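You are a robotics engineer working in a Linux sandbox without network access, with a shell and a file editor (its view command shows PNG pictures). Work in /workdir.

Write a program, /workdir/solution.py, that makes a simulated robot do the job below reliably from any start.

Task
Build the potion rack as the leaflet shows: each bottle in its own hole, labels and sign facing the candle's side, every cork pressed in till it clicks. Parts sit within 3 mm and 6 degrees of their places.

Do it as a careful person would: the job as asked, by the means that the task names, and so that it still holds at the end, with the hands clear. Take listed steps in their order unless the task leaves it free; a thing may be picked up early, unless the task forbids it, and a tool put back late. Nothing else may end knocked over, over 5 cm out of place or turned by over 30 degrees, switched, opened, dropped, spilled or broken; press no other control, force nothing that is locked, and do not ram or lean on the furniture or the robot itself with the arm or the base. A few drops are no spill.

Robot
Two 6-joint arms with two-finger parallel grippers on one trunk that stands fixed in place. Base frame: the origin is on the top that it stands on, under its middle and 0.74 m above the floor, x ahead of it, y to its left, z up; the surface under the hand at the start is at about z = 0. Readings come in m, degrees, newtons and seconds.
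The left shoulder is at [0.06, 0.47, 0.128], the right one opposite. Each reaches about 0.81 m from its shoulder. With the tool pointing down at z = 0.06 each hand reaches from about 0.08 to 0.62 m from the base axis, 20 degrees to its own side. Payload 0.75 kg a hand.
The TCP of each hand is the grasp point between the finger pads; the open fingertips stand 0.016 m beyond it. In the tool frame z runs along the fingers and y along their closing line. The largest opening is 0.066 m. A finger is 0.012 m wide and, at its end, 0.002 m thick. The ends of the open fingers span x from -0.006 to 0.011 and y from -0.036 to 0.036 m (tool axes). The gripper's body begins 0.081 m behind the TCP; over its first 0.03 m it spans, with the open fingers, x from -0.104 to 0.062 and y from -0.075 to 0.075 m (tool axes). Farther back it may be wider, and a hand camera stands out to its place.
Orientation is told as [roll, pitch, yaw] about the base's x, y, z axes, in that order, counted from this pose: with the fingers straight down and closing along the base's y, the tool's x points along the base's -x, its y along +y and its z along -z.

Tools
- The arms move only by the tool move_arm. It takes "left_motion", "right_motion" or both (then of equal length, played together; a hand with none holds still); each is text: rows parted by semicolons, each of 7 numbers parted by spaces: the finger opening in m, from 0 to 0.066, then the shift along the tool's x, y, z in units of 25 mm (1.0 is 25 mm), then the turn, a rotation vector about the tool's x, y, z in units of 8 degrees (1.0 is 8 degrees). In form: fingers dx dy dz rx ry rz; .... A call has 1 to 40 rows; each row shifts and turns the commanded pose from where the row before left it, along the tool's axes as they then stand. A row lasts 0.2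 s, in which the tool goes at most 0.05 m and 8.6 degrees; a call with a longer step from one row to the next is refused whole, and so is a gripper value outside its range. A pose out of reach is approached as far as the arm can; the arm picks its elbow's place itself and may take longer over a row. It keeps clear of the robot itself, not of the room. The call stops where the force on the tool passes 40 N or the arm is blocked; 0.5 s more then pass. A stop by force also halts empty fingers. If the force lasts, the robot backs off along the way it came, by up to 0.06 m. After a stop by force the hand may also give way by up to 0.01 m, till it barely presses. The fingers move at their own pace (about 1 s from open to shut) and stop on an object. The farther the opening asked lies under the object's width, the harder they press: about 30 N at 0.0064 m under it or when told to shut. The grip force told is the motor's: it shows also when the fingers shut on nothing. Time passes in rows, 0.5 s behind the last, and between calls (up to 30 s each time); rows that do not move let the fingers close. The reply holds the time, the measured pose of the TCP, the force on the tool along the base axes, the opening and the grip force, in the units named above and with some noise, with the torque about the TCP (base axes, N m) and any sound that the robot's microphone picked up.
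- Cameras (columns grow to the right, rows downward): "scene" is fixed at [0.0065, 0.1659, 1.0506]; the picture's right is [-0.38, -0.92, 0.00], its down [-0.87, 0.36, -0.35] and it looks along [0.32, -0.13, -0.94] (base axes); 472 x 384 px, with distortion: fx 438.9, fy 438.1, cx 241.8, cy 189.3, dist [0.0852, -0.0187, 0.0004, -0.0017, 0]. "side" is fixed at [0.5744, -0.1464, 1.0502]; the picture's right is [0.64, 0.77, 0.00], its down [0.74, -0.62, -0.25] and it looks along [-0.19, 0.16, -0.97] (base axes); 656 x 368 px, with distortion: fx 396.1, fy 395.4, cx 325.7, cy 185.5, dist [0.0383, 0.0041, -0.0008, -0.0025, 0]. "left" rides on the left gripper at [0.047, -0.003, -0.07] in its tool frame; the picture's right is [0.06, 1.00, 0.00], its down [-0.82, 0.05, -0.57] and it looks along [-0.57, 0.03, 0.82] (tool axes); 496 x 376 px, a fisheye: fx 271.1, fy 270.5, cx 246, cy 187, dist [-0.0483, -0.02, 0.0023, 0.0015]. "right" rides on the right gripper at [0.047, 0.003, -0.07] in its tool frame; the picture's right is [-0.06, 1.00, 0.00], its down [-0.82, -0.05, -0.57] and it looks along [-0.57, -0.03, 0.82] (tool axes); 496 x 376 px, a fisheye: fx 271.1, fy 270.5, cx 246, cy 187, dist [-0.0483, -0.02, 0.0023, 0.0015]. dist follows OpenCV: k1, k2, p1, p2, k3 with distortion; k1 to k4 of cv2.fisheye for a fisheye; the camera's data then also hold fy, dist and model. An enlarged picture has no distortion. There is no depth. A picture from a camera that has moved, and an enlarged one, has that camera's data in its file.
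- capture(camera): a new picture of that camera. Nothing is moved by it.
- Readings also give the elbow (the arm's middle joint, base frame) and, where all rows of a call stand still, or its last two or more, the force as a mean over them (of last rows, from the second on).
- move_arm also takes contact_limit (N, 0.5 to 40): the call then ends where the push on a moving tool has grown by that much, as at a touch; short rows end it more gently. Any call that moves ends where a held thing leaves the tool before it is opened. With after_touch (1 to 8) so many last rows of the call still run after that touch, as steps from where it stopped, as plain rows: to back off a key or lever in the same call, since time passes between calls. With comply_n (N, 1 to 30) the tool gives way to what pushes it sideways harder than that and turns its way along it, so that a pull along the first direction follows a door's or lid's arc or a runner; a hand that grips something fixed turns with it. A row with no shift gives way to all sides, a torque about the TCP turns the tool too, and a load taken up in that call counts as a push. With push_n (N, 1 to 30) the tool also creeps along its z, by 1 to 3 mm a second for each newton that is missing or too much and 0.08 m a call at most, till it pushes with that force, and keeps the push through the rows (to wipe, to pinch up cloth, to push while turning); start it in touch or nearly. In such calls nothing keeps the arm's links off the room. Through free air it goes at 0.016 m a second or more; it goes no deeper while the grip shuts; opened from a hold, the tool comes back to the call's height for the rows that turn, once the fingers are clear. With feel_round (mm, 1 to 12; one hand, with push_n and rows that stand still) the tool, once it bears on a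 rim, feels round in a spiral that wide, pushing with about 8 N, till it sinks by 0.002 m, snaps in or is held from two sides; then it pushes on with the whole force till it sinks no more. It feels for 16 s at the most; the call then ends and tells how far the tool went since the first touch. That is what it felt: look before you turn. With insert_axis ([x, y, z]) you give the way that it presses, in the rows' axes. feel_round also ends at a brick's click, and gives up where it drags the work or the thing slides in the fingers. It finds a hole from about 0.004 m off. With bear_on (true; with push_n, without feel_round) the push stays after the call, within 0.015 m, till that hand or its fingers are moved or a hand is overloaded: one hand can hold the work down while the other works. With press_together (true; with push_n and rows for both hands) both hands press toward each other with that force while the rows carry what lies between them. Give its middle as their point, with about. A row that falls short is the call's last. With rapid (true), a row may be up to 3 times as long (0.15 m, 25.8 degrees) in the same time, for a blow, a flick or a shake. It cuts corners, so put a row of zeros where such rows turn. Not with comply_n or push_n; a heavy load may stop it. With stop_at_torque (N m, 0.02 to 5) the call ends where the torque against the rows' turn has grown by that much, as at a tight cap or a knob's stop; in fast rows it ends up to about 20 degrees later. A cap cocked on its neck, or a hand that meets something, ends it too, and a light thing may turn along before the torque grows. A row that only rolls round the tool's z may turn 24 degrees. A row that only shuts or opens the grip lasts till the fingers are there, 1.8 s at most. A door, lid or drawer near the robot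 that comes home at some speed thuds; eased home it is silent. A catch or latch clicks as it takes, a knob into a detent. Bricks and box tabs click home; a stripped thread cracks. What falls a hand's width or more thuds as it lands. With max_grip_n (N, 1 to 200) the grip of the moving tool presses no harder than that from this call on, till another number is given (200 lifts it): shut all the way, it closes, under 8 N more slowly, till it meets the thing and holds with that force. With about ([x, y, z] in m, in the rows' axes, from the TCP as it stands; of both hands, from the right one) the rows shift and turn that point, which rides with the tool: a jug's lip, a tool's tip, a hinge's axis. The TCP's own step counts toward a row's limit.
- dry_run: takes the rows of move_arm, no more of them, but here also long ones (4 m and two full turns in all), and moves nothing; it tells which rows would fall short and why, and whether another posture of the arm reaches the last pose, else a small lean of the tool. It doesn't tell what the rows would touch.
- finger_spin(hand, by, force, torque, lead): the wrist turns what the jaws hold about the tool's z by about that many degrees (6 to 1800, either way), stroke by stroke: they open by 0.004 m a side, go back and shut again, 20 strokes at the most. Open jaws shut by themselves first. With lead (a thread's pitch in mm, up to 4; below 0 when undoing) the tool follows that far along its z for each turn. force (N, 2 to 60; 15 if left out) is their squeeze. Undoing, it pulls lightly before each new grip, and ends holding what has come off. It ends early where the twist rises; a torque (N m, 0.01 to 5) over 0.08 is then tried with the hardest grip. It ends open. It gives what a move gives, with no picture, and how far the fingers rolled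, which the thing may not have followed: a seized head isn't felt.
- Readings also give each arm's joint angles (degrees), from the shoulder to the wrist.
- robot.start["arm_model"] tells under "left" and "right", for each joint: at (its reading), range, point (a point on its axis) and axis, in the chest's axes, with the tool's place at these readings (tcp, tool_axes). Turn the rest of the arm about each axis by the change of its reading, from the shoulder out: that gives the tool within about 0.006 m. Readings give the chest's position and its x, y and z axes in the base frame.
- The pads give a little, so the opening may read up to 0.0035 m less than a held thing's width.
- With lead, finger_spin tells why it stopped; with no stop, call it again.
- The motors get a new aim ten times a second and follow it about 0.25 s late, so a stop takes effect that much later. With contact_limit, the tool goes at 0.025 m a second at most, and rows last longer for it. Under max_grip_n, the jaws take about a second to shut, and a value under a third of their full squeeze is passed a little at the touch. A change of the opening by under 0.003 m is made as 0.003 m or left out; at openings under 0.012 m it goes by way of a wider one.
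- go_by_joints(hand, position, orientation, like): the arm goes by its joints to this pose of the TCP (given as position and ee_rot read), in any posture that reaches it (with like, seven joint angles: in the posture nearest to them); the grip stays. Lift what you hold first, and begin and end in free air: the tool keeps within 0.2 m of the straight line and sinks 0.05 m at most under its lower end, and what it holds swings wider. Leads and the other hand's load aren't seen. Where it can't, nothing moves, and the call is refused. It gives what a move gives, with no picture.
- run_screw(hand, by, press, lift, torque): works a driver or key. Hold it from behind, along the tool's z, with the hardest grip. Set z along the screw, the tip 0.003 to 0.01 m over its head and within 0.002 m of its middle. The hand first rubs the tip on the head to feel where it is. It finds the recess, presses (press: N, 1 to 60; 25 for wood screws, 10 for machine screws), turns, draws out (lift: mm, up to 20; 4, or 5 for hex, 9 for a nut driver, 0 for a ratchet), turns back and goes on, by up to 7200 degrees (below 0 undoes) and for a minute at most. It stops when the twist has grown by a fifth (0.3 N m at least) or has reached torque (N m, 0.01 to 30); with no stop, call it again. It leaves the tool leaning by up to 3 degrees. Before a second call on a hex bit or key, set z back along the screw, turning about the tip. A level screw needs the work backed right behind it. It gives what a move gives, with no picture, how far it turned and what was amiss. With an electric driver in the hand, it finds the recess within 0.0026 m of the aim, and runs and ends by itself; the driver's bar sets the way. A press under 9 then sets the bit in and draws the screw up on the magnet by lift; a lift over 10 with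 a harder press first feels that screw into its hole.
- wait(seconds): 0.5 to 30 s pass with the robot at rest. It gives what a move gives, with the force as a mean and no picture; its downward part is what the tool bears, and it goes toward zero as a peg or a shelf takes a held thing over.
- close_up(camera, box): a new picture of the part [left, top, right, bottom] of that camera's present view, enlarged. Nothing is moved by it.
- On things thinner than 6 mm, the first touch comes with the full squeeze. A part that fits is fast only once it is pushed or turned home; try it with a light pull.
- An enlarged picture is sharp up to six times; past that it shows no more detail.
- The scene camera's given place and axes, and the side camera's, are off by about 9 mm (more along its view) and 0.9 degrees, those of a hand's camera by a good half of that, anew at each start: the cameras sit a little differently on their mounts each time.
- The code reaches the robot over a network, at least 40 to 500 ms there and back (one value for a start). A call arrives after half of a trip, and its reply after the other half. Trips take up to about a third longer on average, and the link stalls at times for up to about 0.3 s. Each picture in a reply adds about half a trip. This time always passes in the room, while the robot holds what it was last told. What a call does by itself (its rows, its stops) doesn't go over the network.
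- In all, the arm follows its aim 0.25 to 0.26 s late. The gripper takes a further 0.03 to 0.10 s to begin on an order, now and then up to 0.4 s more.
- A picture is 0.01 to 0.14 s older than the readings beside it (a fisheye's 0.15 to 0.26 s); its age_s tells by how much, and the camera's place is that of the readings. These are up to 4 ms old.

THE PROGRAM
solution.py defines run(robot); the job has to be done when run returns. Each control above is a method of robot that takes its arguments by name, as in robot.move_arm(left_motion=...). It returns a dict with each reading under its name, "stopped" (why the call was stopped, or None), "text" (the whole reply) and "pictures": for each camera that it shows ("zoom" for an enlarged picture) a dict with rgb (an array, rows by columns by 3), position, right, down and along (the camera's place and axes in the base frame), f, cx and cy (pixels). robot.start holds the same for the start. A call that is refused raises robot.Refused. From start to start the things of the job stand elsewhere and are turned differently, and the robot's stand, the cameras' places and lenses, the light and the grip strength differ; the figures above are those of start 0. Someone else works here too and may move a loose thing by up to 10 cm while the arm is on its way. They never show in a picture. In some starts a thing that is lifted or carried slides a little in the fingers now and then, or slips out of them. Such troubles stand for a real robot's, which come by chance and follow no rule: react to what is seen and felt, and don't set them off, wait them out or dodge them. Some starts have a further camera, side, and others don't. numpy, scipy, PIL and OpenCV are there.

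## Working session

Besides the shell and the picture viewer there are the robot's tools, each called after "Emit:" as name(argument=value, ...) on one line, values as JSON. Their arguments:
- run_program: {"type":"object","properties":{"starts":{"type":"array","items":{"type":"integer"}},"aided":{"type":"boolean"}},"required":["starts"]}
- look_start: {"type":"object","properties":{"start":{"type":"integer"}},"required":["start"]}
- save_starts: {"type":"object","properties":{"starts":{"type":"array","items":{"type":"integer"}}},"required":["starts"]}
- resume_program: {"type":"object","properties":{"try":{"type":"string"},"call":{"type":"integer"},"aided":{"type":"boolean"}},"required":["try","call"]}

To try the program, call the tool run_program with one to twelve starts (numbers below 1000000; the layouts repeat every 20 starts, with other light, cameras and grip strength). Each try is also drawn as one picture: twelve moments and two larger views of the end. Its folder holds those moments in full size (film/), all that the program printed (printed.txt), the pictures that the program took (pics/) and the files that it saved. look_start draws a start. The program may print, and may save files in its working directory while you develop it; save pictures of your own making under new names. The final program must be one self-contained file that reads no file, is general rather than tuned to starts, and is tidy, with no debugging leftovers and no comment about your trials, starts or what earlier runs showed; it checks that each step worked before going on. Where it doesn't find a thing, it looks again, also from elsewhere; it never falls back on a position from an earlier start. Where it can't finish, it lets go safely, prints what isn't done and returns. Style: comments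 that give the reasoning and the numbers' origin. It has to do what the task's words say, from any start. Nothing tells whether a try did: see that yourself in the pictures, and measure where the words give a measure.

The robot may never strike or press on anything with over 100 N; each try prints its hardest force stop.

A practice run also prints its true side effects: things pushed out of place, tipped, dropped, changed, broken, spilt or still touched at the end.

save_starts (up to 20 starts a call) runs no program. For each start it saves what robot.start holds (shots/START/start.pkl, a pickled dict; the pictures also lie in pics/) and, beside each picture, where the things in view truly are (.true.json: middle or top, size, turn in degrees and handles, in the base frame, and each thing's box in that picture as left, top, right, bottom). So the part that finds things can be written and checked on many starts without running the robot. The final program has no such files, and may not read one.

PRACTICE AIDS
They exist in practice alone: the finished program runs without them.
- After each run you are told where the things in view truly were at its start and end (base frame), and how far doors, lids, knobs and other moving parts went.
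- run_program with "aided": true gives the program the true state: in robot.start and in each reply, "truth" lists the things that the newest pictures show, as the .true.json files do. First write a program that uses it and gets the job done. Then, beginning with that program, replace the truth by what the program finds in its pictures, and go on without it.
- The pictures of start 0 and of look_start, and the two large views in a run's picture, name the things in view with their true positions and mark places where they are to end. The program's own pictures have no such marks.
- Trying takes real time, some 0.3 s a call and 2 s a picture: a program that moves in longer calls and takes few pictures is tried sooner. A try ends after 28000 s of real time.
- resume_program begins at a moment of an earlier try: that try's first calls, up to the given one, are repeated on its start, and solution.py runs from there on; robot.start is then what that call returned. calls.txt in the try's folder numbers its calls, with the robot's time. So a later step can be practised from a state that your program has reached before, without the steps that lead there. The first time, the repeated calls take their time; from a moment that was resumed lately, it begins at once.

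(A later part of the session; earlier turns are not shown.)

Emit:
run_program(starts=[32,31,33,36,37,38,42,43,44,46,49,50], aided=true)

```text
start 32: the program ran to its end; ended at 1481 s after 976 calls; force stops 0; side effects: none; picture: runs/070_start32/film.png
truly, at the start (base frame, m): rack end middle [0.41, 0.225, 0.069], turned -90.0 degrees; rack end middle [0.41, -0.355, 0.069], turned -90.0 degrees; holed shelf middle [0.187, -0.065, 0.018], turned -90.0 degrees; potion bottle middle [0.223, 0.308, 0.015], turned -36.0 degrees; potion bottle middle [0.208, -0.28, 0.041], turned -76.0 degrees; potion bottle middle [0.299, 0.322, 0.016], turned -102.0 degrees; potion bottle middle [0.166, -0.379, 0.041], turned 172.0 degrees; potions sign middle [0.42, -0.065, 0.027], turned -90.0 degrees; resin candle middle [0.357, -0.247, 0.038], turned -117.0 degrees; cork stopper middle [0.404, 0.2, 0.018], turned -92.0 degrees; cork stopper middle [0.345, -0.307, 0.018], turned -164.0 degrees; cork stopper middle [0.304, 0.094, 0.018], turned -103.0 degrees; cork stopper middle [0.171, -0.228, 0.018], turned 27.0 degrees; cotton napkin middle [0.304, -0.538, 0.023], its own corners [[0.31, -0.548, 0.001], [0.264, -0.635, 0.001], [0.329, -0.564, 0.001], [0.351, -0.416, 0.001]], 21% lying open; potion rack plinth middle [0.285, -0.065, 0.015], turned -90.0 degrees; potion project board middle [0.305, -0.065, 0.008], turned -90.0 degrees
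truly, at the end (base frame, m): rack end middle [0.296, 0.031, 0.074], turned -90.0 degrees; rack end middle [0.296, -0.163, 0.074], turned -90.0 degrees; holed shelf middle [0.296, -0.066, 0.041], turned -90.0 degrees; potion bottle middle [0.295, 0.003, 0.054], turned -90.0 degrees; potion bottle middle [0.296, -0.044, 0.054], turned -90.0 degrees; potion bottle middle [0.296, -0.089, 0.054], turned -89.0 degrees; potion bottle middle [0.296, -0.136, 0.054], turned -90.0 degrees; potions sign middle [0.296, -0.066, 0.132], turned -90.0 degrees; resin candle middle [0.256, -0.127, 0.042], turned -162.0 degrees; cork stopper middle [0.295, 0.003, 0.089], turned 87.0 degrees; cork stopper middle [0.296, -0.136, 0.089], turned 29.0 degrees; cork stopper middle [0.296, -0.044, 0.089], turned -164.0 degrees; cork stopper middle [0.296, -0.089, 0.089], turned -69.0 degrees; purple t-shirt middle [0.283, 0.43, 0.031], its own corners (two of the hem, then the upper outer ends) [[0.204, 0.425, 0.001], [0.276, 0.433, 0.001], [0.332, 0.332, 0.001], [0.228, 0.506, 0.001]], the middle of its top edge [0.367, 0.407, 0.005], 20% lying open; cotton napkin middle [0.304, -0.538, 0.023], its own corners [[0.31, -0.548, 0.001], [0.264, -0.635, 0.001], [0.329, -0.564, 0.001], [0.351, -0.416, 0.001]], 21% lying open; potion rack plinth middle [0.285, -0.066, 0.015], turned -90.0 degrees
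VERDICT ok 976 108

start 31: the program ran to its end; ended at 1564 s after 1110 calls; force stops 0; side effects: none; picture: runs/070_start31/film.png
truly, at the start (base frame, m): rack end middle [0.46, 0.275, 0.069], turned -90.0 degrees; rack end middle [0.46, -0.305, 0.069], turned -90.0 degrees; holed shelf middle [0.237, -0.015, 0.018], turned -90.0 degrees; potion bottle middle [0.284, 0.159, 0.041], turned 39.0 degrees; potion bottle middle [0.572, -0.32, 0.033], turned 175.0 degrees; potion bottle middle [0.567, 0.264, 0.033], turned 100.0 degrees; potion bottle middle [0.331, -0.252, 0.041], turned -105.0 degrees; potions sign middle [0.47, -0.015, 0.027], turned -90.0 degrees; resin candle middle [0.571, -0.266, 0.03], turned -133.0 degrees; cork stopper middle [0.419, 0.202, 0.018], turned -32.0 degrees; cork stopper middle [0.225, -0.283, 0.018], turned -40.0 degrees; cork stopper middle [0.17, 0.05, 0.01], turned 44.0 degrees; cork stopper middle [0.215, -0.178, 0.018], turned -36.0 degrees; potion rack plinth middle [0.335, -0.015, 0.015], turned -90.0 degrees; potion project board middle [0.355, -0.015, 0.008], turned -90.0 degrees; potion leaflet middle [0.616, -0.015, 0.133], turned -90.0 degrees
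truly, at the end (base frame, m): rack end middle [0.347, 0.082, 0.074], turned -90.0 degrees; rack end middle [0.348, -0.112, 0.074], turned -90.0 degrees; holed shelf middle [0.348, -0.015, 0.041], turned -90.0 degrees; potion bottle middle [0.347, 0.055, 0.054], turned -90.0 degrees; potion bottle middle [0.348, 0.008, 0.054], turned -90.0 degrees; potion bottle middle [0.348, -0.038, 0.054], turned -90.0 degrees; potion bottle middle [0.348, -0.084, 0.054], turned -90.0 degrees; potions sign middle [0.348, -0.014, 0.132], turned -90.0 degrees; resin candle middle [0.307, -0.076, 0.042], turned 179.0 degrees; cork stopper middle [0.347, 0.055, 0.089], turned -105.0 degrees; cork stopper middle [0.348, -0.084, 0.089], turned -26.0 degrees; cork stopper middle [0.348, 0.008, 0.089], turned 179.0 degrees; cork stopper middle [0.348, -0.038, 0.089], turned 18.0 degrees; purple t-shirt middle [0.333, 0.479, 0.032], its own corners (two of the hem, then the upper outer ends) [[0.254, 0.475, 0.001], [0.326, 0.483, 0.001], [0.382, 0.381, 0.001], [0.278, 0.556, 0.001]], the middle of its top edge [0.417, 0.457, 0.005], 20% lying open; cotton napkin middle [0.354, -0.488, 0.023], its own corners [[0.36, -0.498, 0.001], [0.314, -0.584, 0.001], [0.379, -0.514, 0.001], [0.401, -0.366, 0.001]], 21% lying open; potion rack plinth middle [0.335, -0.015, 0.015], turned -90.0 degrees
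VERDICT ok 1110 92

start 33: the program ran to its end; ended at 1249 s after 863 calls; force stops 0; side effects: none; picture: runs/070_start33/film.png
truly, at the start (base frame, m): rack end middle [0.46, 0.275, 0.069], turned -90.0 degrees; rack end middle [0.46, -0.305, 0.069], turned -90.0 degrees; holed shelf middle [0.237, -0.015, 0.018], turned -90.0 degrees; potion bottle middle [0.3, 0.202, 0.041], turned -4.0 degrees; potion bottle middle [0.43, -0.162, 0.041], turned 129.0 degrees; potion bottle middle [0.416, 0.24, 0.041], turned -155.0 degrees; potion bottle middle [0.568, -0.319, 0.033], turned -71.0 degrees; potions sign middle [0.47, -0.015, 0.027], turned -90.0 degrees; resin candle middle [0.25, -0.304, 0.038], turned -148.0 degrees; cork stopper middle [0.151, 0.057, 0.01], turned 133.0 degrees; cork stopper middle [0.454, -0.334, 0.018], turned 39.0 degrees; cork stopper middle [0.242, 0.257, 0.018], turned -78.0 degrees; cork stopper middle [0.547, -0.259, 0.01], turned -18.0 degrees; potion rack plinth middle [0.335, -0.015, 0.015], turned -90.0 degrees; potion project board middle [0.355, -0.015, 0.008], turned -90.0 degrees; potion leaflet middle [0.616, -0.015, 0.133], turned -90.0 degrees
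truly, at the end (base frame, m): rack end middle [0.346, 0.082, 0.074], turned -90.0 degrees; rack end middle [0.347, -0.112, 0.074], turned -90.0 degrees; holed shelf middle [0.347, -0.016, 0.041], turned -90.0 degrees; potion bottle middle [0.347, 0.053, 0.054], turned -90.0 degrees; potion bottle middle [0.347, 0.007, 0.054], turned -90.0 degrees; potion bottle middle [0.347, -0.039, 0.054], turned -90.0 degrees; potion bottle middle [0.346, -0.085, 0.054], turned -90.0 degrees; potions sign middle [0.347, -0.015, 0.132], turned -90.0 degrees; resin candle middle [0.306, -0.077, 0.042], turned 138.0 degrees; cork stopper middle [0.347, 0.007, 0.089], turned -123.0 degrees; cork stopper middle [0.346, -0.085, 0.089], turned -127.0 degrees; cork stopper middle [0.347, 0.053, 0.089], turned -65.0 degrees; cork stopper middle [0.347, -0.039, 0.089], turned -18.0 degrees; purple t-shirt middle [0.333, 0.479, 0.032], its own corners (two of the hem, then the upper outer ends) [[0.254, 0.475, 0.001], [0.326, 0.483, 0.001], [0.382, 0.381, 0.001], [0.278, 0.556, 0.001]], the middle of its top edge [0.417, 0.457, 0.005], 20% lying open; cotton napkin middle [0.354, -0.488, 0.023], its own corners [[0.36, -0.498, 0.001], [0.314, -0.584, 0.001], [0.379, -0.514, 0.001], [0.401, -0.366, 0.001]], 21% lying open; potion rack plinth middle [0.335, -0.015, 0.015], turned -90.0 degrees
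VERDICT ok 863 98

start 36: the program ran to its end; ended at 1597 s after 929 calls; force stops 0; side effects: none; picture: runs/070_start36/film.png
truly, at the start (base frame, m): rack end middle [0.46, 0.275, 0.069], turned -90.0 degrees; rack end middle [0.46, -0.305, 0.069], turned -90.0 degrees; holed shelf middle [0.237, -0.015, 0.018], turned -90.0 degrees; potion bottle middle [0.283, 0.253, 0.041], turned 16.0 degrees; potion bottle middle [0.418, -0.256, 0.041], turned -20.0 degrees; potion bottle middle [0.541, 0.271, 0.033], turned 88.0 degrees; potion bottle middle [0.246, -0.391, 0.033], turned -10.0 degrees; potions sign middle [0.47, -0.015, 0.027], turned -90.0 degrees; resin candle middle [0.285, -0.205, 0.038], turned 3.0 degrees; cork stopper middle [0.35, 0.354, 0.01], turned -99.0 degrees; cork stopper middle [0.197, -0.332, 0.018], turned -117.0 degrees; cork stopper middle [0.452, 0.241, 0.018], turned 100.0 degrees; cork stopper middle [0.497, -0.381, 0.01], turned 94.0 degrees; potion rack plinth middle [0.335, -0.015, 0.015], turned -90.0 degrees; potion project board middle [0.355, -0.015, 0.008], turned -90.0 degrees; potion leaflet middle [0.616, -0.015, 0.133], turned -90.0 degrees
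truly, at the end (base frame, m): rack end middle [0.346, 0.082, 0.074], turned -90.0 degrees; rack end middle [0.347, -0.112, 0.074], turned -90.0 degrees; holed shelf middle [0.347, -0.014, 0.041], turned -90.0 degrees; potion bottle middle [0.348, 0.055, 0.054], turned -90.0 degrees; potion bottle middle [0.347, 0.009, 0.054], turned -89.0 degrees; potion bottle middle [0.347, -0.037, 0.054], turned -89.0 degrees; potion bottle middle [0.348, -0.083, 0.054], turned -90.0 degrees; potions sign middle [0.347, -0.014, 0.132], turned -90.0 degrees; resin candle middle [0.306, -0.077, 0.042], turned -27.0 degrees; cork stopper middle [0.348, 0.055, 0.089], turned 1.0 degrees; cork stopper middle [0.347, -0.037, 0.089], turned -158.0 degrees; cork stopper middle [0.347, 0.009, 0.089], turned 133.0 degrees; cork stopper middle [0.348, -0.083, 0.089], turned 139.0 degrees; purple t-shirt middle [0.333, 0.48, 0.032], its own corners (two of the hem, then the upper outer ends) [[0.254, 0.475, 0.001], [0.326, 0.483, 0.001], [0.382, 0.381, 0.001], [0.278, 0.556, 0.001]], the middle of its top edge [0.417, 0.457, 0.005], 20% lying open; cotton napkin middle [0.354, -0.488, 0.023], its own corners [[0.36, -0.498, 0.001], [0.314, -0.584, 0.001], [0.379, -0.514, 0.001], [0.401, -0.366, 0.001]], 21% lying open; potion rack plinth middle [0.334, -0.015, 0.015], turned -90.0 degrees
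VERDICT ok 929 109

start 37: the program ran to its end; ended at 1493 s after 1025 calls; force stops 0; side effects: none; picture: runs/070_start37/film.png
truly, at the start (base frame, m): rack end middle [0.46, 0.275, 0.069], turned -90.0 degrees; rack end middle [0.46, -0.305, 0.069], turned -90.0 degrees; holed shelf middle [0.237, -0.015, 0.018], turned -90.0 degrees; potion bottle middle [0.392, 0.178, 0.041], turned -47.0 degrees; potion bottle middle [0.083, -0.251, 0.033], turned -112.0 degrees; potion bottle middle [0.395, 0.294, 0.041], turned -101.0 degrees; potion bottle middle [0.379, -0.288, 0.041], turned -111.0 degrees; potions sign middle [0.47, -0.015, 0.027], turned -90.0 degrees; resin candle middle [0.244, -0.319, 0.038], turned -130.0 degrees; cork stopper middle [0.127, 0.104, 0.01], turned 172.0 degrees; cork stopper middle [0.496, -0.259, 0.018], turned 127.0 degrees; cork stopper middle [0.331, 0.297, 0.018], turned 158.0 degrees; cork stopper middle [0.453, -0.273, 0.018], turned 100.0 degrees; potion rack plinth middle [0.335, -0.015, 0.015], turned -90.0 degrees; potion project board middle [0.355, -0.015, 0.008], turned -90.0 degrees; potion leaflet middle [0.616, -0.015, 0.133], turned -90.0 degrees
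truly, at the end (base frame, m): rack end middle [0.346, 0.082, 0.074], turned -90.0 degrees; rack end middle [0.346, -0.112, 0.074], turned -90.0 degrees; holed shelf middle [0.346, -0.016, 0.041], turned -90.0 degrees; potion bottle middle [0.347, 0.053, 0.054], turned -90.0 degrees; potion bottle middle [0.346, 0.007, 0.054], turned -90.0 degrees; potion bottle middle [0.346, -0.039, 0.054], turned -90.0 degrees; potion bottle middle [0.346, -0.085, 0.054], turned -90.0 degrees; potions sign middle [0.346, -0.015, 0.132], turned -90.0 degrees; resin candle middle [0.306, -0.077, 0.042], turned 135.0 degrees; cork stopper middle [0.346, 0.007, 0.089], turned -69.0 degrees; cork stopper middle [0.346, -0.039, 0.089], turned 92.0 degrees; cork stopper middle [0.347, 0.053, 0.089], turned 38.0 degrees; cork stopper middle [0.346, -0.085, 0.089], turned 106.0 degrees; purple t-shirt middle [0.333, 0.479, 0.032], its own corners (two of the hem, then the upper outer ends) [[0.254, 0.475, 0.001], [0.326, 0.483, 0.001], [0.382, 0.381, 0.001], [0.278, 0.556, 0.001]], the middle of its top edge [0.417, 0.457, 0.005], 20% lying open; cotton napkin middle [0.354, -0.488, 0.023], its own corners [[0.36, -0.498, 0.001], [0.314, -0.584, 0.001], [0.379, -0.514, 0.001], [0.401, -0.366, 0.001]], 21% lying open; potion rack plinth middle [0.335, -0.015, 0.015], turned -90.0 degrees
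VERDICT ok 1025 108

start 38: the program ran to its end; ended at 1665 s after 1113 calls; force stops 0; side effects: none; picture: runs/070_start38/film.png
truly, at the start (base frame, m): rack end middle [0.46, 0.275, 0.069], turned -90.0 degrees; rack end middle [0.46, -0.305, 0.069], turned -90.0 degrees; holed shelf middle [0.237, -0.015, 0.018], turned -90.0 degrees; potion bottle middle [0.591, 0.322, 0.033], turned -68.0 degrees; potion bottle middle [0.592, -0.313, 0.033], turned -162.0 degrees; potion bottle middle [0.369, 0.18, 0.041], turned -105.0 degrees; potion bottle middle [0.397, -0.221, 0.041], turned -112.0 degrees; potions sign middle [0.47, -0.015, 0.027], turned -90.0 degrees; resin candle middle [0.217, -0.201, 0.038], turned 0.0 degrees; cork stopper middle [0.474, 0.307, 0.018], turned -16.0 degrees; cork stopper middle [0.327, -0.171, 0.018], turned -13.0 degrees; cork stopper middle [0.407, 0.122, 0.018], turned 28.0 degrees; cork stopper middle [0.46, -0.275, 0.018], turned 113.0 degrees; potion rack plinth middle [0.335, -0.015, 0.015], turned -90.0 degrees; potion project board middle [0.355, -0.015, 0.008], turned -90.0 degrees; potion leaflet middle [0.616, -0.015, 0.133], turned -90.0 degrees
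truly, at the end (base frame, m): rack end middle [0.347, 0.082, 0.074], turned -90.0 degrees; rack end middle [0.347, -0.112, 0.074], turned -90.0 degrees; holed shelf middle [0.347, -0.015, 0.041], turned -90.0 degrees; potion bottle middle [0.346, 0.054, 0.054], turned -90.0 degrees; potion bottle middle [0.347, 0.008, 0.054], turned -90.0 degrees; potion bottle middle [0.347, -0.038, 0.054], turned -90.0 degrees; potion bottle middle [0.346, -0.085, 0.054], turned -90.0 degrees; potions sign middle [0.347, -0.015, 0.132], turned -90.0 degrees; resin candle middle [0.306, -0.077, 0.042], turned -104.0 degrees; cork stopper middle [0.346, 0.054, 0.089], turned -165.0 degrees; cork stopper middle [0.347, -0.038, 0.089], turned -99.0 degrees; cork stopper middle [0.347, 0.008, 0.089], turned 15.0 degrees; cork stopper middle [0.346, -0.085, 0.089], turned 128.0 degrees; purple t-shirt middle [0.333, 0.479, 0.032], its own corners (two of the hem, then the upper outer ends) [[0.254, 0.475, 0.001], [0.326, 0.483, 0.001], [0.382, 0.381, 0.001], [0.278, 0.556, 0.001]], the middle of its top edge [0.417, 0.457, 0.005], 20% lying open; cotton napkin middle [0.354, -0.488, 0.023], its own corners [[0.36, -0.498, 0.001], [0.314, -0.584, 0.001], [0.379, -0.514, 0.001], [0.401, -0.366, 0.001]], 21% lying open; potion rack plinth middle [0.335, -0.015, 0.015], turned -90.0 degrees
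VERDICT ok 1113 119

start 42: the program ran to its end; ended at 1697 s after 1095 calls; force stops 0; side effects: none; picture: runs/070_start42/film.png
truly, at the start (base frame, m): rack end middle [0.41, 0.225, 0.069], turned -90.0 degrees; rack end middle [0.41, -0.355, 0.069], turned -90.0 degrees; holed shelf middle [0.187, -0.065, 0.018], turned -90.0 degrees; potion bottle middle [0.545, 0.264, 0.033], turned 115.0 degrees; potion bottle middle [0.277, -0.384, 0.041], turned -90.0 degrees; potion bottle middle [0.407, 0.13, 0.041], turned -55.0 degrees; potion bottle middle [0.092, -0.14, 0.033], turned -40.0 degrees; potions sign middle [0.42, -0.065, 0.027], turned -90.0 degrees; resin candle middle [0.343, -0.345, 0.038], turned -7.0 degrees; cork stopper middle [0.205, 0.262, 0.018], turned -107.0 degrees; cork stopper middle [0.444, -0.321, 0.018], turned 57.0 degrees; cork stopper middle [0.255, 0.087, 0.018], turned 158.0 degrees; cork stopper middle [0.353, -0.188, 0.018], turned -80.0 degrees; potion rack plinth middle [0.285, -0.065, 0.015], turned -90.0 degrees; potion project board middle [0.305, -0.065, 0.008], turned -90.0 degrees; potion leaflet middle [0.566, -0.065, 0.133], turned -90.0 degrees
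truly, at the end (base frame, m): rack end middle [0.297, 0.031, 0.074], turned -90.0 degrees; rack end middle [0.297, -0.163, 0.074], turned -90.0 degrees; holed shelf middle [0.298, -0.066, 0.041], turned -90.0 degrees; potion bottle middle [0.298, 0.002, 0.054], turned -90.0 degrees; potion bottle middle [0.298, -0.044, 0.054], turned -90.0 degrees; potion bottle middle [0.298, -0.09, 0.054], turned -90.0 degrees; potion bottle middle [0.298, -0.136, 0.054], turned -90.0 degrees; potions sign middle [0.297, -0.065, 0.132], turned -90.0 degrees; resin candle middle [0.256, -0.127, 0.042], turned -142.0 degrees; cork stopper middle [0.298, 0.002, 0.089], turned -166.0 degrees; cork stopper middle [0.298, -0.136, 0.089], turned -64.0 degrees; cork stopper middle [0.298, -0.044, 0.089], turned -136.0 degrees; cork stopper middle [0.298, -0.09, 0.089], turned 75.0 degrees; purple t-shirt middle [0.283, 0.429, 0.032], its own corners (two of the hem, then the upper outer ends) [[0.204, 0.425, 0.001], [0.276, 0.433, 0.001], [0.332, 0.331, 0.001], [0.228, 0.506, 0.001]], the middle of its top edge [0.367, 0.407, 0.005], 20% lying open; cotton napkin middle [0.304, -0.538, 0.023], its own corners [[0.31, -0.548, 0.001], [0.264, -0.634, 0.001], [0.329, -0.564, 0.001], [0.351, -0.416, 0.001]], 21% lying open; potion rack plinth middle [0.285, -0.066, 0.015], turned -90.0 degrees
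VERDICT ok 1095 104

start 43: the program ran to its end; ended at 1448 s after 987 calls; force stops 0; side effects: none; picture: runs/070_start43/film.png
truly, at the start (base frame, m): rack end middle [0.46, 0.275, 0.069], turned -90.0 degrees; rack end middle [0.46, -0.305, 0.069], turned -90.0 degrees; holed shelf middle [0.237, -0.015, 0.018], turned -90.0 degrees; potion bottle middle [0.591, 0.251, 0.033], turned 141.0 degrees; potion bottle middle [0.316, -0.231, 0.041], turned -61.0 degrees; potion bottle middle [0.58, 0.322, 0.033], turned 30.0 degrees; potion bottle middle [0.512, -0.405, 0.033], turned -102.0 degrees; potions sign middle [0.47, -0.015, 0.027], turned -90.0 degrees; resin candle middle [0.469, -0.185, 0.038], turned 45.0 degrees; cork stopper middle [0.421, 0.191, 0.018], turned -19.0 degrees; cork stopper middle [0.394, -0.287, 0.018], turned -171.0 degrees; cork stopper middle [0.105, 0.049, 0.01], turned -32.0 degrees; cork stopper middle [0.421, -0.083, 0.018], turned -57.0 degrees; potion rack plinth middle [0.335, -0.015, 0.015], turned -90.0 degrees; potion project board middle [0.355, -0.015, 0.008], turned -90.0 degrees; purple t-shirt middle [0.333, 0.479, 0.032], its own corners (two of the hem, then the upper outer ends) [[0.254, 0.475, 0.001], [0.326, 0.483, 0.001], [0.382, 0.381, 0.001], [0.278, 0.556, 0.001]], the middle of its top edge [0.417, 0.457, 0.005], 20% lying open
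truly, at the end (base frame, m): rack end middle [0.347, 0.082, 0.074], turned -90.0 degrees; rack end middle [0.347, -0.112, 0.074], turned -90.0 degrees; holed shelf middle [0.347, -0.016, 0.041], turned -90.0 degrees; potion bottle middle [0.347, 0.053, 0.054], turned -90.0 degrees; potion bottle middle [0.346, 0.007, 0.054], turned -90.0 degrees; potion bottle middle [0.347, -0.039, 0.054], turned -90.0 degrees; potion bottle middle [0.347, -0.084, 0.054], turned -90.0 degrees; potions sign middle [0.347, -0.015, 0.132], turned -90.0 degrees; resin candle middle [0.306, -0.077, 0.042], turned -2.0 degrees; cork stopper middle [0.347, 0.053, 0.089], turned 20.0 degrees; cork stopper middle [0.347, -0.084, 0.089], turned 142.0 degrees; cork stopper middle [0.346, 0.007, 0.089], turned 101.0 degrees; cork stopper middle [0.347, -0.039, 0.089], turned -102.0 degrees; purple t-shirt middle [0.333, 0.479, 0.032], its own corners (two of the hem, then the upper outer ends) [[0.254, 0.475, 0.001], [0.326, 0.483, 0.001], [0.382, 0.381, 0.001], [0.278, 0.556, 0.001]], the middle of its top edge [0.417, 0.457, 0.005], 20% lying open; cotton napkin middle [0.354, -0.488, 0.023], its own corners [[0.36, -0.498, 0.001], [0.314, -0.585, 0.001], [0.379, -0.514, 0.001], [0.401, -0.366, 0.001]], 21% lying open; potion rack plinth middle [0.335, -0.015, 0.015], turned -90.0 degrees
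VERDICT ok 987 115

start 44: the program ran to its end; ended at 1948 s after 1121 calls; force stops 1, the hardest at 40 N; side effects: none; picture: runs/070_start44/film.png
truly, at the start (base frame, m): rack end middle [0.46, 0.225, 0.069], turned -90.0 degrees; rack end middle [0.46, -0.355, 0.069], turned -90.0 degrees; holed shelf middle [0.237, -0.065, 0.018], turned -90.0 degrees; potion bottle middle [0.236, 0.254, 0.041], turned -106.0 degrees; potion bottle middle [0.295, -0.388, 0.041], turned -85.0 degrees; potion bottle middle [0.314, 0.29, 0.036], turned 29.0 degrees; potion bottle middle [0.231, -0.435, 0.015], turned -136.0 degrees; potions sign middle [0.47, -0.065, 0.027], turned -90.0 degrees; resin candle middle [0.339, -0.305, 0.038], turned 24.0 degrees; cork stopper middle [0.419, 0.298, 0.01], turned 130.0 degrees; cork stopper middle [0.398, -0.366, 0.018], turned 96.0 degrees; cork stopper middle [0.572, 0.226, 0.01], turned 41.0 degrees; cork stopper middle [0.334, -0.223, 0.018], turned -139.0 degrees; potion rack plinth middle [0.335, -0.065, 0.015], turned -90.0 degrees; potion project board middle [0.355, -0.065, 0.008], turned -90.0 degrees; potion leaflet middle [0.616, -0.065, 0.133], turned -90.0 degrees
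truly, at the end (base frame, m): rack end middle [0.347, 0.031, 0.074], turned -90.0 degrees; rack end middle [0.347, -0.163, 0.074], turned -90.0 degrees; holed shelf middle [0.347, -0.066, 0.041], turned -90.0 degrees; potion bottle middle [0.348, 0.002, 0.054], turned -90.0 degrees; potion bottle middle [0.347, -0.044, 0.054], turned -90.0 degrees; potion bottle middle [0.347, -0.09, 0.054], turned -90.0 degrees; potion bottle middle [0.347, -0.136, 0.054], turned -90.0 degrees; potions sign middle [0.347, -0.065, 0.132], turned -90.0 degrees; resin candle middle [0.306, -0.128, 0.042], turned -152.0 degrees; cork stopper middle [0.348, 0.002, 0.089], turned 23.0 degrees; cork stopper middle [0.347, -0.136, 0.089], turned 106.0 degrees; cork stopper middle [0.347, -0.044, 0.089], turned 14.0 degrees; cork stopper middle [0.347, -0.09, 0.089], turned 94.0 degrees; purple t-shirt middle [0.333, 0.429, 0.032], its own corners (two of the hem, then the upper outer ends) [[0.254, 0.425, 0.001], [0.326, 0.433, 0.001], [0.382, 0.331, 0.001], [0.278, 0.506, 0.001]], the middle of its top edge [0.417, 0.407, 0.005], 20% lying open; cotton napkin middle [0.354, -0.538, 0.023], its own corners [[0.36, -0.548, 0.001], [0.314, -0.635, 0.001], [0.379, -0.564, 0.001], [0.401, -0.416, 0.001]], 21% lying open; potion rack plinth middle [0.335, -0.066, 0.015], turned -90.0 degrees
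VERDICT ok 1121 125

start 46: the program ran to its end; ended at 1843 s after 1090 calls; force stops 0; side effects: none; picture: runs/070_start46/film.png
truly, at the start (base frame, m): rack end middle [0.46, 0.275, 0.069], turned -90.0 degrees; rack end middle [0.46, -0.305, 0.069], turned -90.0 degrees; holed shelf middle [0.237, -0.015, 0.018], turned -90.0 degrees; potion bottle middle [0.144, 0.225, 0.015], turned 76.0 degrees; potion bottle middle [0.587, -0.27, 0.033], turned 95.0 degrees; potion bottle middle [0.495, 0.233, 0.041], turned -138.0 degrees; potion bottle middle [0.258, -0.31, 0.041], turned 91.0 degrees; potions sign middle [0.47, -0.015, 0.027], turned -90.0 degrees; resin candle middle [0.553, -0.368, 0.03], turned 77.0 degrees; cork stopper middle [0.352, 0.24, 0.018], turned 25.0 degrees; cork stopper middle [0.423, -0.163, 0.018], turned -66.0 degrees; cork stopper middle [0.402, 0.234, 0.018], turned 116.0 degrees; cork stopper middle [0.268, -0.148, 0.018], turned 73.0 degrees; potion rack plinth middle [0.335, -0.015, 0.015], turned -90.0 degrees; potion project board middle [0.355, -0.015, 0.008], turned -90.0 degrees; purple t-shirt middle [0.333, 0.479, 0.032], its own corners (two of the hem, then the upper outer ends) [[0.254, 0.475, 0.001], [0.326, 0.483, 0.001], [0.382, 0.381, 0.001], [0.278, 0.556, 0.001]], the middle of its top edge [0.417, 0.457, 0.005], 20% lying open
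truly, at the end (base frame, m): rack end middle [0.348, 0.082, 0.074], turned -90.0 degrees; rack end middle [0.347, -0.112, 0.074], turned -90.0 degrees; holed shelf middle [0.348, -0.015, 0.041], turned -90.0 degrees; potion bottle middle [0.347, 0.054, 0.054], turned -90.0 degrees; potion bottle middle [0.348, 0.008, 0.054], turned -90.0 degrees; potion bottle middle [0.348, -0.038, 0.054], turned -90.0 degrees; potion bottle middle [0.347, -0.085, 0.054], turned -90.0 degrees; potions sign middle [0.348, -0.014, 0.132], turned -90.0 degrees; resin candle middle [0.307, -0.076, 0.042], turned 73.0 degrees; cork stopper middle [0.347, 0.054, 0.089], turned -82.0 degrees; cork stopper middle [0.347, -0.085, 0.089], turned -47.0 degrees; cork stopper middle [0.348, 0.008, 0.089], turned 47.0 degrees; cork stopper middle [0.348, -0.038, 0.089], turned 74.0 degrees; purple t-shirt middle [0.333, 0.479, 0.032], its own corners (two of the hem, then the upper outer ends) [[0.254, 0.475, 0.001], [0.326, 0.483, 0.001], [0.382, 0.381, 0.001], [0.278, 0.556, 0.001]], the middle of its top edge [0.417, 0.457, 0.005], 20% lying open; cotton napkin middle [0.354, -0.488, 0.023], its own corners [[0.36, -0.498, 0.001], [0.314, -0.584, 0.001], [0.379, -0.514, 0.001], [0.401, -0.366, 0.001]], 21% lying open; potion rack plinth middle [0.335, -0.015, 0.015], turned -90.0 degrees
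VERDICT ok 1090 99

start 49: the program ran to its end; ended at 1518 s after 971 calls; force stops 0; side effects: none; picture: runs/070_start49/film.png
truly, at the start (base frame, m): rack end middle [0.41, 0.225, 0.069], turned -90.0 degrees; rack end middle [0.41, -0.355, 0.069], turned -90.0 degrees; holed shelf middle [0.187, -0.065, 0.018], turned -90.0 degrees; potion bottle middle [0.222, 0.12, 0.041], turned -90.0 degrees; potion bottle middle [0.331, -0.297, 0.041], turned -108.0 degrees; potion bottle middle [0.169, 0.121, 0.041], turned -37.0 degrees; potion bottle middle [0.096, -0.126, 0.033], turned 92.0 degrees; potions sign middle [0.42, -0.065, 0.027], turned -90.0 degrees; resin candle middle [0.402, -0.223, 0.038], turned 100.0 degrees; cork stopper middle [0.356, 0.239, 0.018], turned 136.0 degrees; cork stopper middle [0.313, -0.216, 0.018], turned -97.0 degrees; cork stopper middle [0.492, 0.304, 0.01], turned -16.0 degrees; cork stopper middle [0.346, -0.246, 0.018], turned 178.0 degrees; potion rack plinth middle [0.285, -0.065, 0.015], turned -90.0 degrees; potion project board middle [0.305, -0.065, 0.008], turned -90.0 degrees; potion leaflet middle [0.566, -0.065, 0.133], turned -90.0 degrees
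truly, at the end (base frame, m): rack end middle [0.297, 0.032, 0.074], turned -90.0 degrees; rack end middle [0.297, -0.162, 0.074], turned -90.0 degrees; holed shelf middle [0.297, -0.065, 0.041], turned -90.0 degrees; potion bottle middle [0.297, 0.004, 0.054], turned -90.0 degrees; potion bottle middle [0.297, -0.042, 0.054], turned -89.0 degrees; potion bottle middle [0.297, -0.088, 0.054], turned -90.0 degrees; potion bottle middle [0.297, -0.134, 0.054], turned -90.0 degrees; potions sign middle [0.297, -0.064, 0.132], turned -90.0 degrees; resin candle middle [0.256, -0.127, 0.042], turned 70.0 degrees; cork stopper middle [0.297, -0.042, 0.089], turned 32.0 degrees; cork stopper middle [0.297, -0.088, 0.089], turned 111.0 degrees; cork stopper middle [0.297, 0.004, 0.089], turned -120.0 degrees; cork stopper middle [0.297, -0.134, 0.089], turned -165.0 degrees; purple t-shirt middle [0.283, 0.429, 0.032], its own corners (two of the hem, then the upper outer ends) [[0.204, 0.425, 0.001], [0.276, 0.433, 0.001], [0.332, 0.331, 0.001], [0.228, 0.506, 0.001]], the middle of its top edge [0.367, 0.407, 0.005], 20% lying open; cotton napkin middle [0.304, -0.538, 0.023], its own corners [[0.31, -0.548, 0.001], [0.264, -0.634, 0.001], [0.329, -0.564, 0.001], [0.351, -0.416, 0.001]], 21% lying open; potion rack plinth middle [0.285, -0.065, 0.015], turned -90.0 degrees
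VERDICT ok 971 118

start 50: the program ran to its end; ended at 1506 s after 916 calls; force stops 0; side effects: none; picture: runs/070_start50/film.png
truly, at the start (base frame, m): rack end middle [0.46, 0.225, 0.069], turned -90.0 degrees; rack end middle [0.46, -0.355, 0.069], turned -90.0 degrees; holed shelf middle [0.237, -0.065, 0.018], turned -90.0 degrees; potion bottle middle [0.296, 0.201, 0.041], turned -64.0 degrees; potion bottle middle [0.448, -0.207, 0.041], turned -95.0 degrees; potion bottle middle [0.124, 0.034, 0.033], turned -78.0 degrees; potion bottle middle [0.384, -0.262, 0.041], turned -156.0 degrees; potions sign middle [0.47, -0.065, 0.027], turned -90.0 degrees; resin candle middle [0.343, -0.31, 0.038], turned 15.0 degrees; cork stopper middle [0.411, 0.11, 0.018], turned 31.0 degrees; cork stopper middle [0.389, -0.355, 0.018], turned 5.0 degrees; cork stopper middle [0.195, 0.113, 0.018], turned 99.0 degrees; cork stopper middle [0.17, -0.173, 0.01], turned -154.0 degrees; potion rack plinth middle [0.335, -0.065, 0.015], turned -90.0 degrees; potion project board middle [0.355, -0.065, 0.008], turned -90.0 degrees; potion leaflet middle [0.616, -0.065, 0.133], turned -90.0 degrees
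truly, at the end (base frame, m): rack end middle [0.346, 0.032, 0.074], turned -90.0 degrees; rack end middle [0.347, -0.162, 0.074], turned -90.0 degrees; holed shelf middle [0.347, -0.066, 0.041], turned -90.0 degrees; potion bottle middle [0.347, 0.003, 0.054], turned -90.0 degrees; potion bottle middle [0.347, -0.043, 0.054], turned -90.0 degrees; potion bottle middle [0.348, -0.089, 0.054], turned -90.0 degrees; potion bottle middle [0.347, -0.134, 0.054], turned -90.0 degrees; potions sign middle [0.346, -0.065, 0.132], turned -90.0 degrees; resin candle middle [0.306, -0.128, 0.042], turned -107.0 degrees; cork stopper middle [0.347, -0.043, 0.089], turned 45.0 degrees; cork stopper middle [0.347, -0.134, 0.089], turned 37.0 degrees; cork stopper middle [0.347, 0.003, 0.089], turned 111.0 degrees; cork stopper middle [0.348, -0.089, 0.089], turned 69.0 degrees; purple t-shirt middle [0.333, 0.429, 0.032], its own corners (two of the hem, then the upper outer ends) [[0.254, 0.425, 0.001], [0.326, 0.433, 0.001], [0.382, 0.331, 0.001], [0.278, 0.506, 0.001]], the middle of its top edge [0.417, 0.407, 0.005], 20% lying open; cotton napkin middle [0.354, -0.538, 0.023], its own corners [[0.36, -0.548, 0.001], [0.314, -0.634, 0.001], [0.379, -0.564, 0.001], [0.401, -0.416, 0.001]], 21% lying open; potion rack plinth middle [0.335, -0.065, 0.015], turned -90.0 degrees
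VERDICT ok 916 105
```

```bash
cd /workdir && grep -H "FAIL\|FOLLOW\|STOP" runs/070_*/log.txt | cut -c1-220 | head -60; wc -l src/*; cat build.py
```

```text
runs/070_start32/log.txt:  FAIL 470 the fingers missed the red bottle
runs/070_start37/log.txt:  FAIL 795 the cork of the blue bottle is not where it was
runs/070_start38/log.txt:  FAIL 767 the cork of the purple bottle is not where it was
runs/070_start42/log.txt:  FAIL 712 the cork of the purple bottle jams
runs/070_start42/log.txt:  FAIL 992 the sign does not sit in its place
runs/070_start44/log.txt:      sink [ 0.7 -0.3  0.6] [-0.9  0.6  0. ] [-1.3  1.5 -0.2] [-1.9  2.6 -0.4] [-2.4  3.4 -0.6] [-3.2  4.3 -0.6] [-3.8  4.9 -0.7] [-5.3  6.  -1.3]    [523] STOP stopped in row 2 (right hand): the
runs/070_start44/log.txt:  FAIL 523 stopped in row 2 (right hand): the force on the tool passed its limit at 40 N (the readings are from after the
   111 src/10_math.py
   112 src/20_shapes.py
    94 src/30_parts.py
   246 src/40_vision.py
   286 src/50_arm.py
    61 src/55_calibrate.py
   162 src/60_room.py
    97 src/62_kinds.py
   105 src/70_bench.py
    91 src/71_start.py
   145 src/72_plan.py
   240 src/73_search.py
   364 src/75_hands.py
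   118 src/80_job.py
  2232 total
import glob,sys,re
parts=[open(f).read() for f in sorted(glob.glob('/workdir/src/*.py'))]
if sys.argv[1:]==['final']:
    text=''.join(l for l in '\n'.join(parts).splitlines(True) if not re.match(r'\s*(print|snap)\(',l)).replace('say(','print(')
    compile(text,'solution.py','exec')
    for i,l in enumerate(text.split('\n')):
        if len(l)>120: print('long',i+1,len(l))
else:
    parts+=[open('/workdir/dev/'+f).read() for f in sys.argv[1:]]
    if 'hooks.py' in sys.argv: parts.append('run=guarded(run)\n')
    text='\n'.join(parts)
open('/workdir/solution.py','w').write(text)
```

```bash
cd /workdir && grep -n "FAIL 523" -B22 -A12 runs/070_start44/log.txt | cut -c1-420
```

```text
219-      sink [0.6 0.1 3.3] [ 0.3 -0.  -0.5] [-0.4 -0.9 -4.5] [-2.1 -3.9 -0.3]
220-   hold red bottle 0.82 0.77 [-0.13  0.13 -0.   -0.07  0.04  0.87] 0.0289
221-   in [-0.07  0.28  0.02 -0.57 -0.83 -5.49]
222-   down [ 0.15  0.05 -0.07  0.25 -0.4  -0.19] [ 0.9  0.6 10.7]
223-   down [ 0.15  0.05 -0.07  0.25 -0.4  -0.19] [ 0.9  0.6 10.7]
224-   rack right 0.76 [ 0.19 -0.31 -0.2   0.59 -1.4  -0.07]
225-   plinth 0.98 [ 0.04 -0.52  0.92  0.04]
226-   CHECK red bottle 0.87 0.79 [-1.9   0.19  0.03] [ 0.7 -0.8  1.5]
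227-CHECKPOINT red_bottle call 483
228-   [484] dry every row is in reach False
229-   [485] dry every row is in reach False
230-plan blue bottle inf [('right', [-0.0, -75.0], 0.3, 5.8, [234.0, -321.0, 8.0], 0), ('right', [-90.0, 0.0], 0.0, 0.0, [348.0, -136.0, 21.0], 0)]
231-   [486] TRUTH potion bottle [347.0, -89.0, 54.0] -90.0 0
232-   flip 108 54
233-   pre blue bottle 0.99 0.94 220 [-0.35 -0.68 -0.14 -0.88  1.46 -0.29]
234-   at grasp [ 0.08 -0.35 -0.02  0.48  1.31 -0.95][ 0.12 -0.56 -0.17 -0.12  0.82  0.05]
235-   hold blue bottle 0.94 0.87 [ 0.16 -0.02 -0.42  0.22 -0.26 -0.16] 0.029
236-   [497] dry every row is in reach False
237-plan blue bottle inf [('right', [0.0, -75.0], 0.0, 5.8, [234.0, -321.0, 8.0], 0), ('right', [-90.0, 0.0], 0.0, 0.0, [348.0, -136.0, 21.0], 0)]
238-   hold blue bottle 0.97 0.86 [ 0.06  0.23 -0.28  0.1  -0.14 -0.22] 0.029
239-      sink [ 0.7 -0.3  0.6] [-0.9  0.6  0. ] [-1.3  1.5 -0.2] [-1.9  2.6 -0.4] [-2.4  3.4 -0.6] [-3.2  4.3 -0.6] [-3.8  4.9 -0.7] [-5.3  6.  -1.3]    [523] STOP stopped in row 2 (right hand): the force on the tool passed its limit at 40 N (the readings are from after the stop); the commanded pose is now the me
240-   [523] ['stops so far: 1, the hardest at 40 N']
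241:  FAIL 523 stopped in row 2 (right hand): the force on the tool passed its limit at 40 N (the readings are from after the
242-   [524] ['stops so far: 1, the hardest at 40 N']
243-   [525] ['stops so far: 1, the hardest at 40 N']
244-plan blue bottle inf [('right', [-0.0, -76.0], 0.0, 0.2, [241.0, -244.0, 23.0], 90), ('right', [-0.0, -45.0], 1.8, 1.8, [249.0, -276.0, 8.0], 0), ('right', [-90.0, 0.0], 0.0, 0.0, [348.0, -136.0, 21.0], 0)]
245-   [526] ['stops so far: 1, the hardest at 40 N']
246-   [527] ['stops so far: 1, the hardest at 40 N']
247-   [528] ['stops so far: 1, the hardest at 40 N']
248-   hold blue bottle 0.92 0.9 [ 0.    6.55 -0.15  2.14 -0.21 -3.78] 0.0289
249-   [530] ['stops so far: 1, the hardest at 40 N']
250-   [531] TRUTH potion bottle [250.0, -274.0, 28.0] -164.0 89
251-   [531] ['stops so far: 1, the hardest at 40 N']
252-   [532] ['stops so far: 1, the hardest at 40 N']
253-      sink [0.8 0.7 3.5]    [533] ['stops so far: 1, the hardest at 40 N']
```

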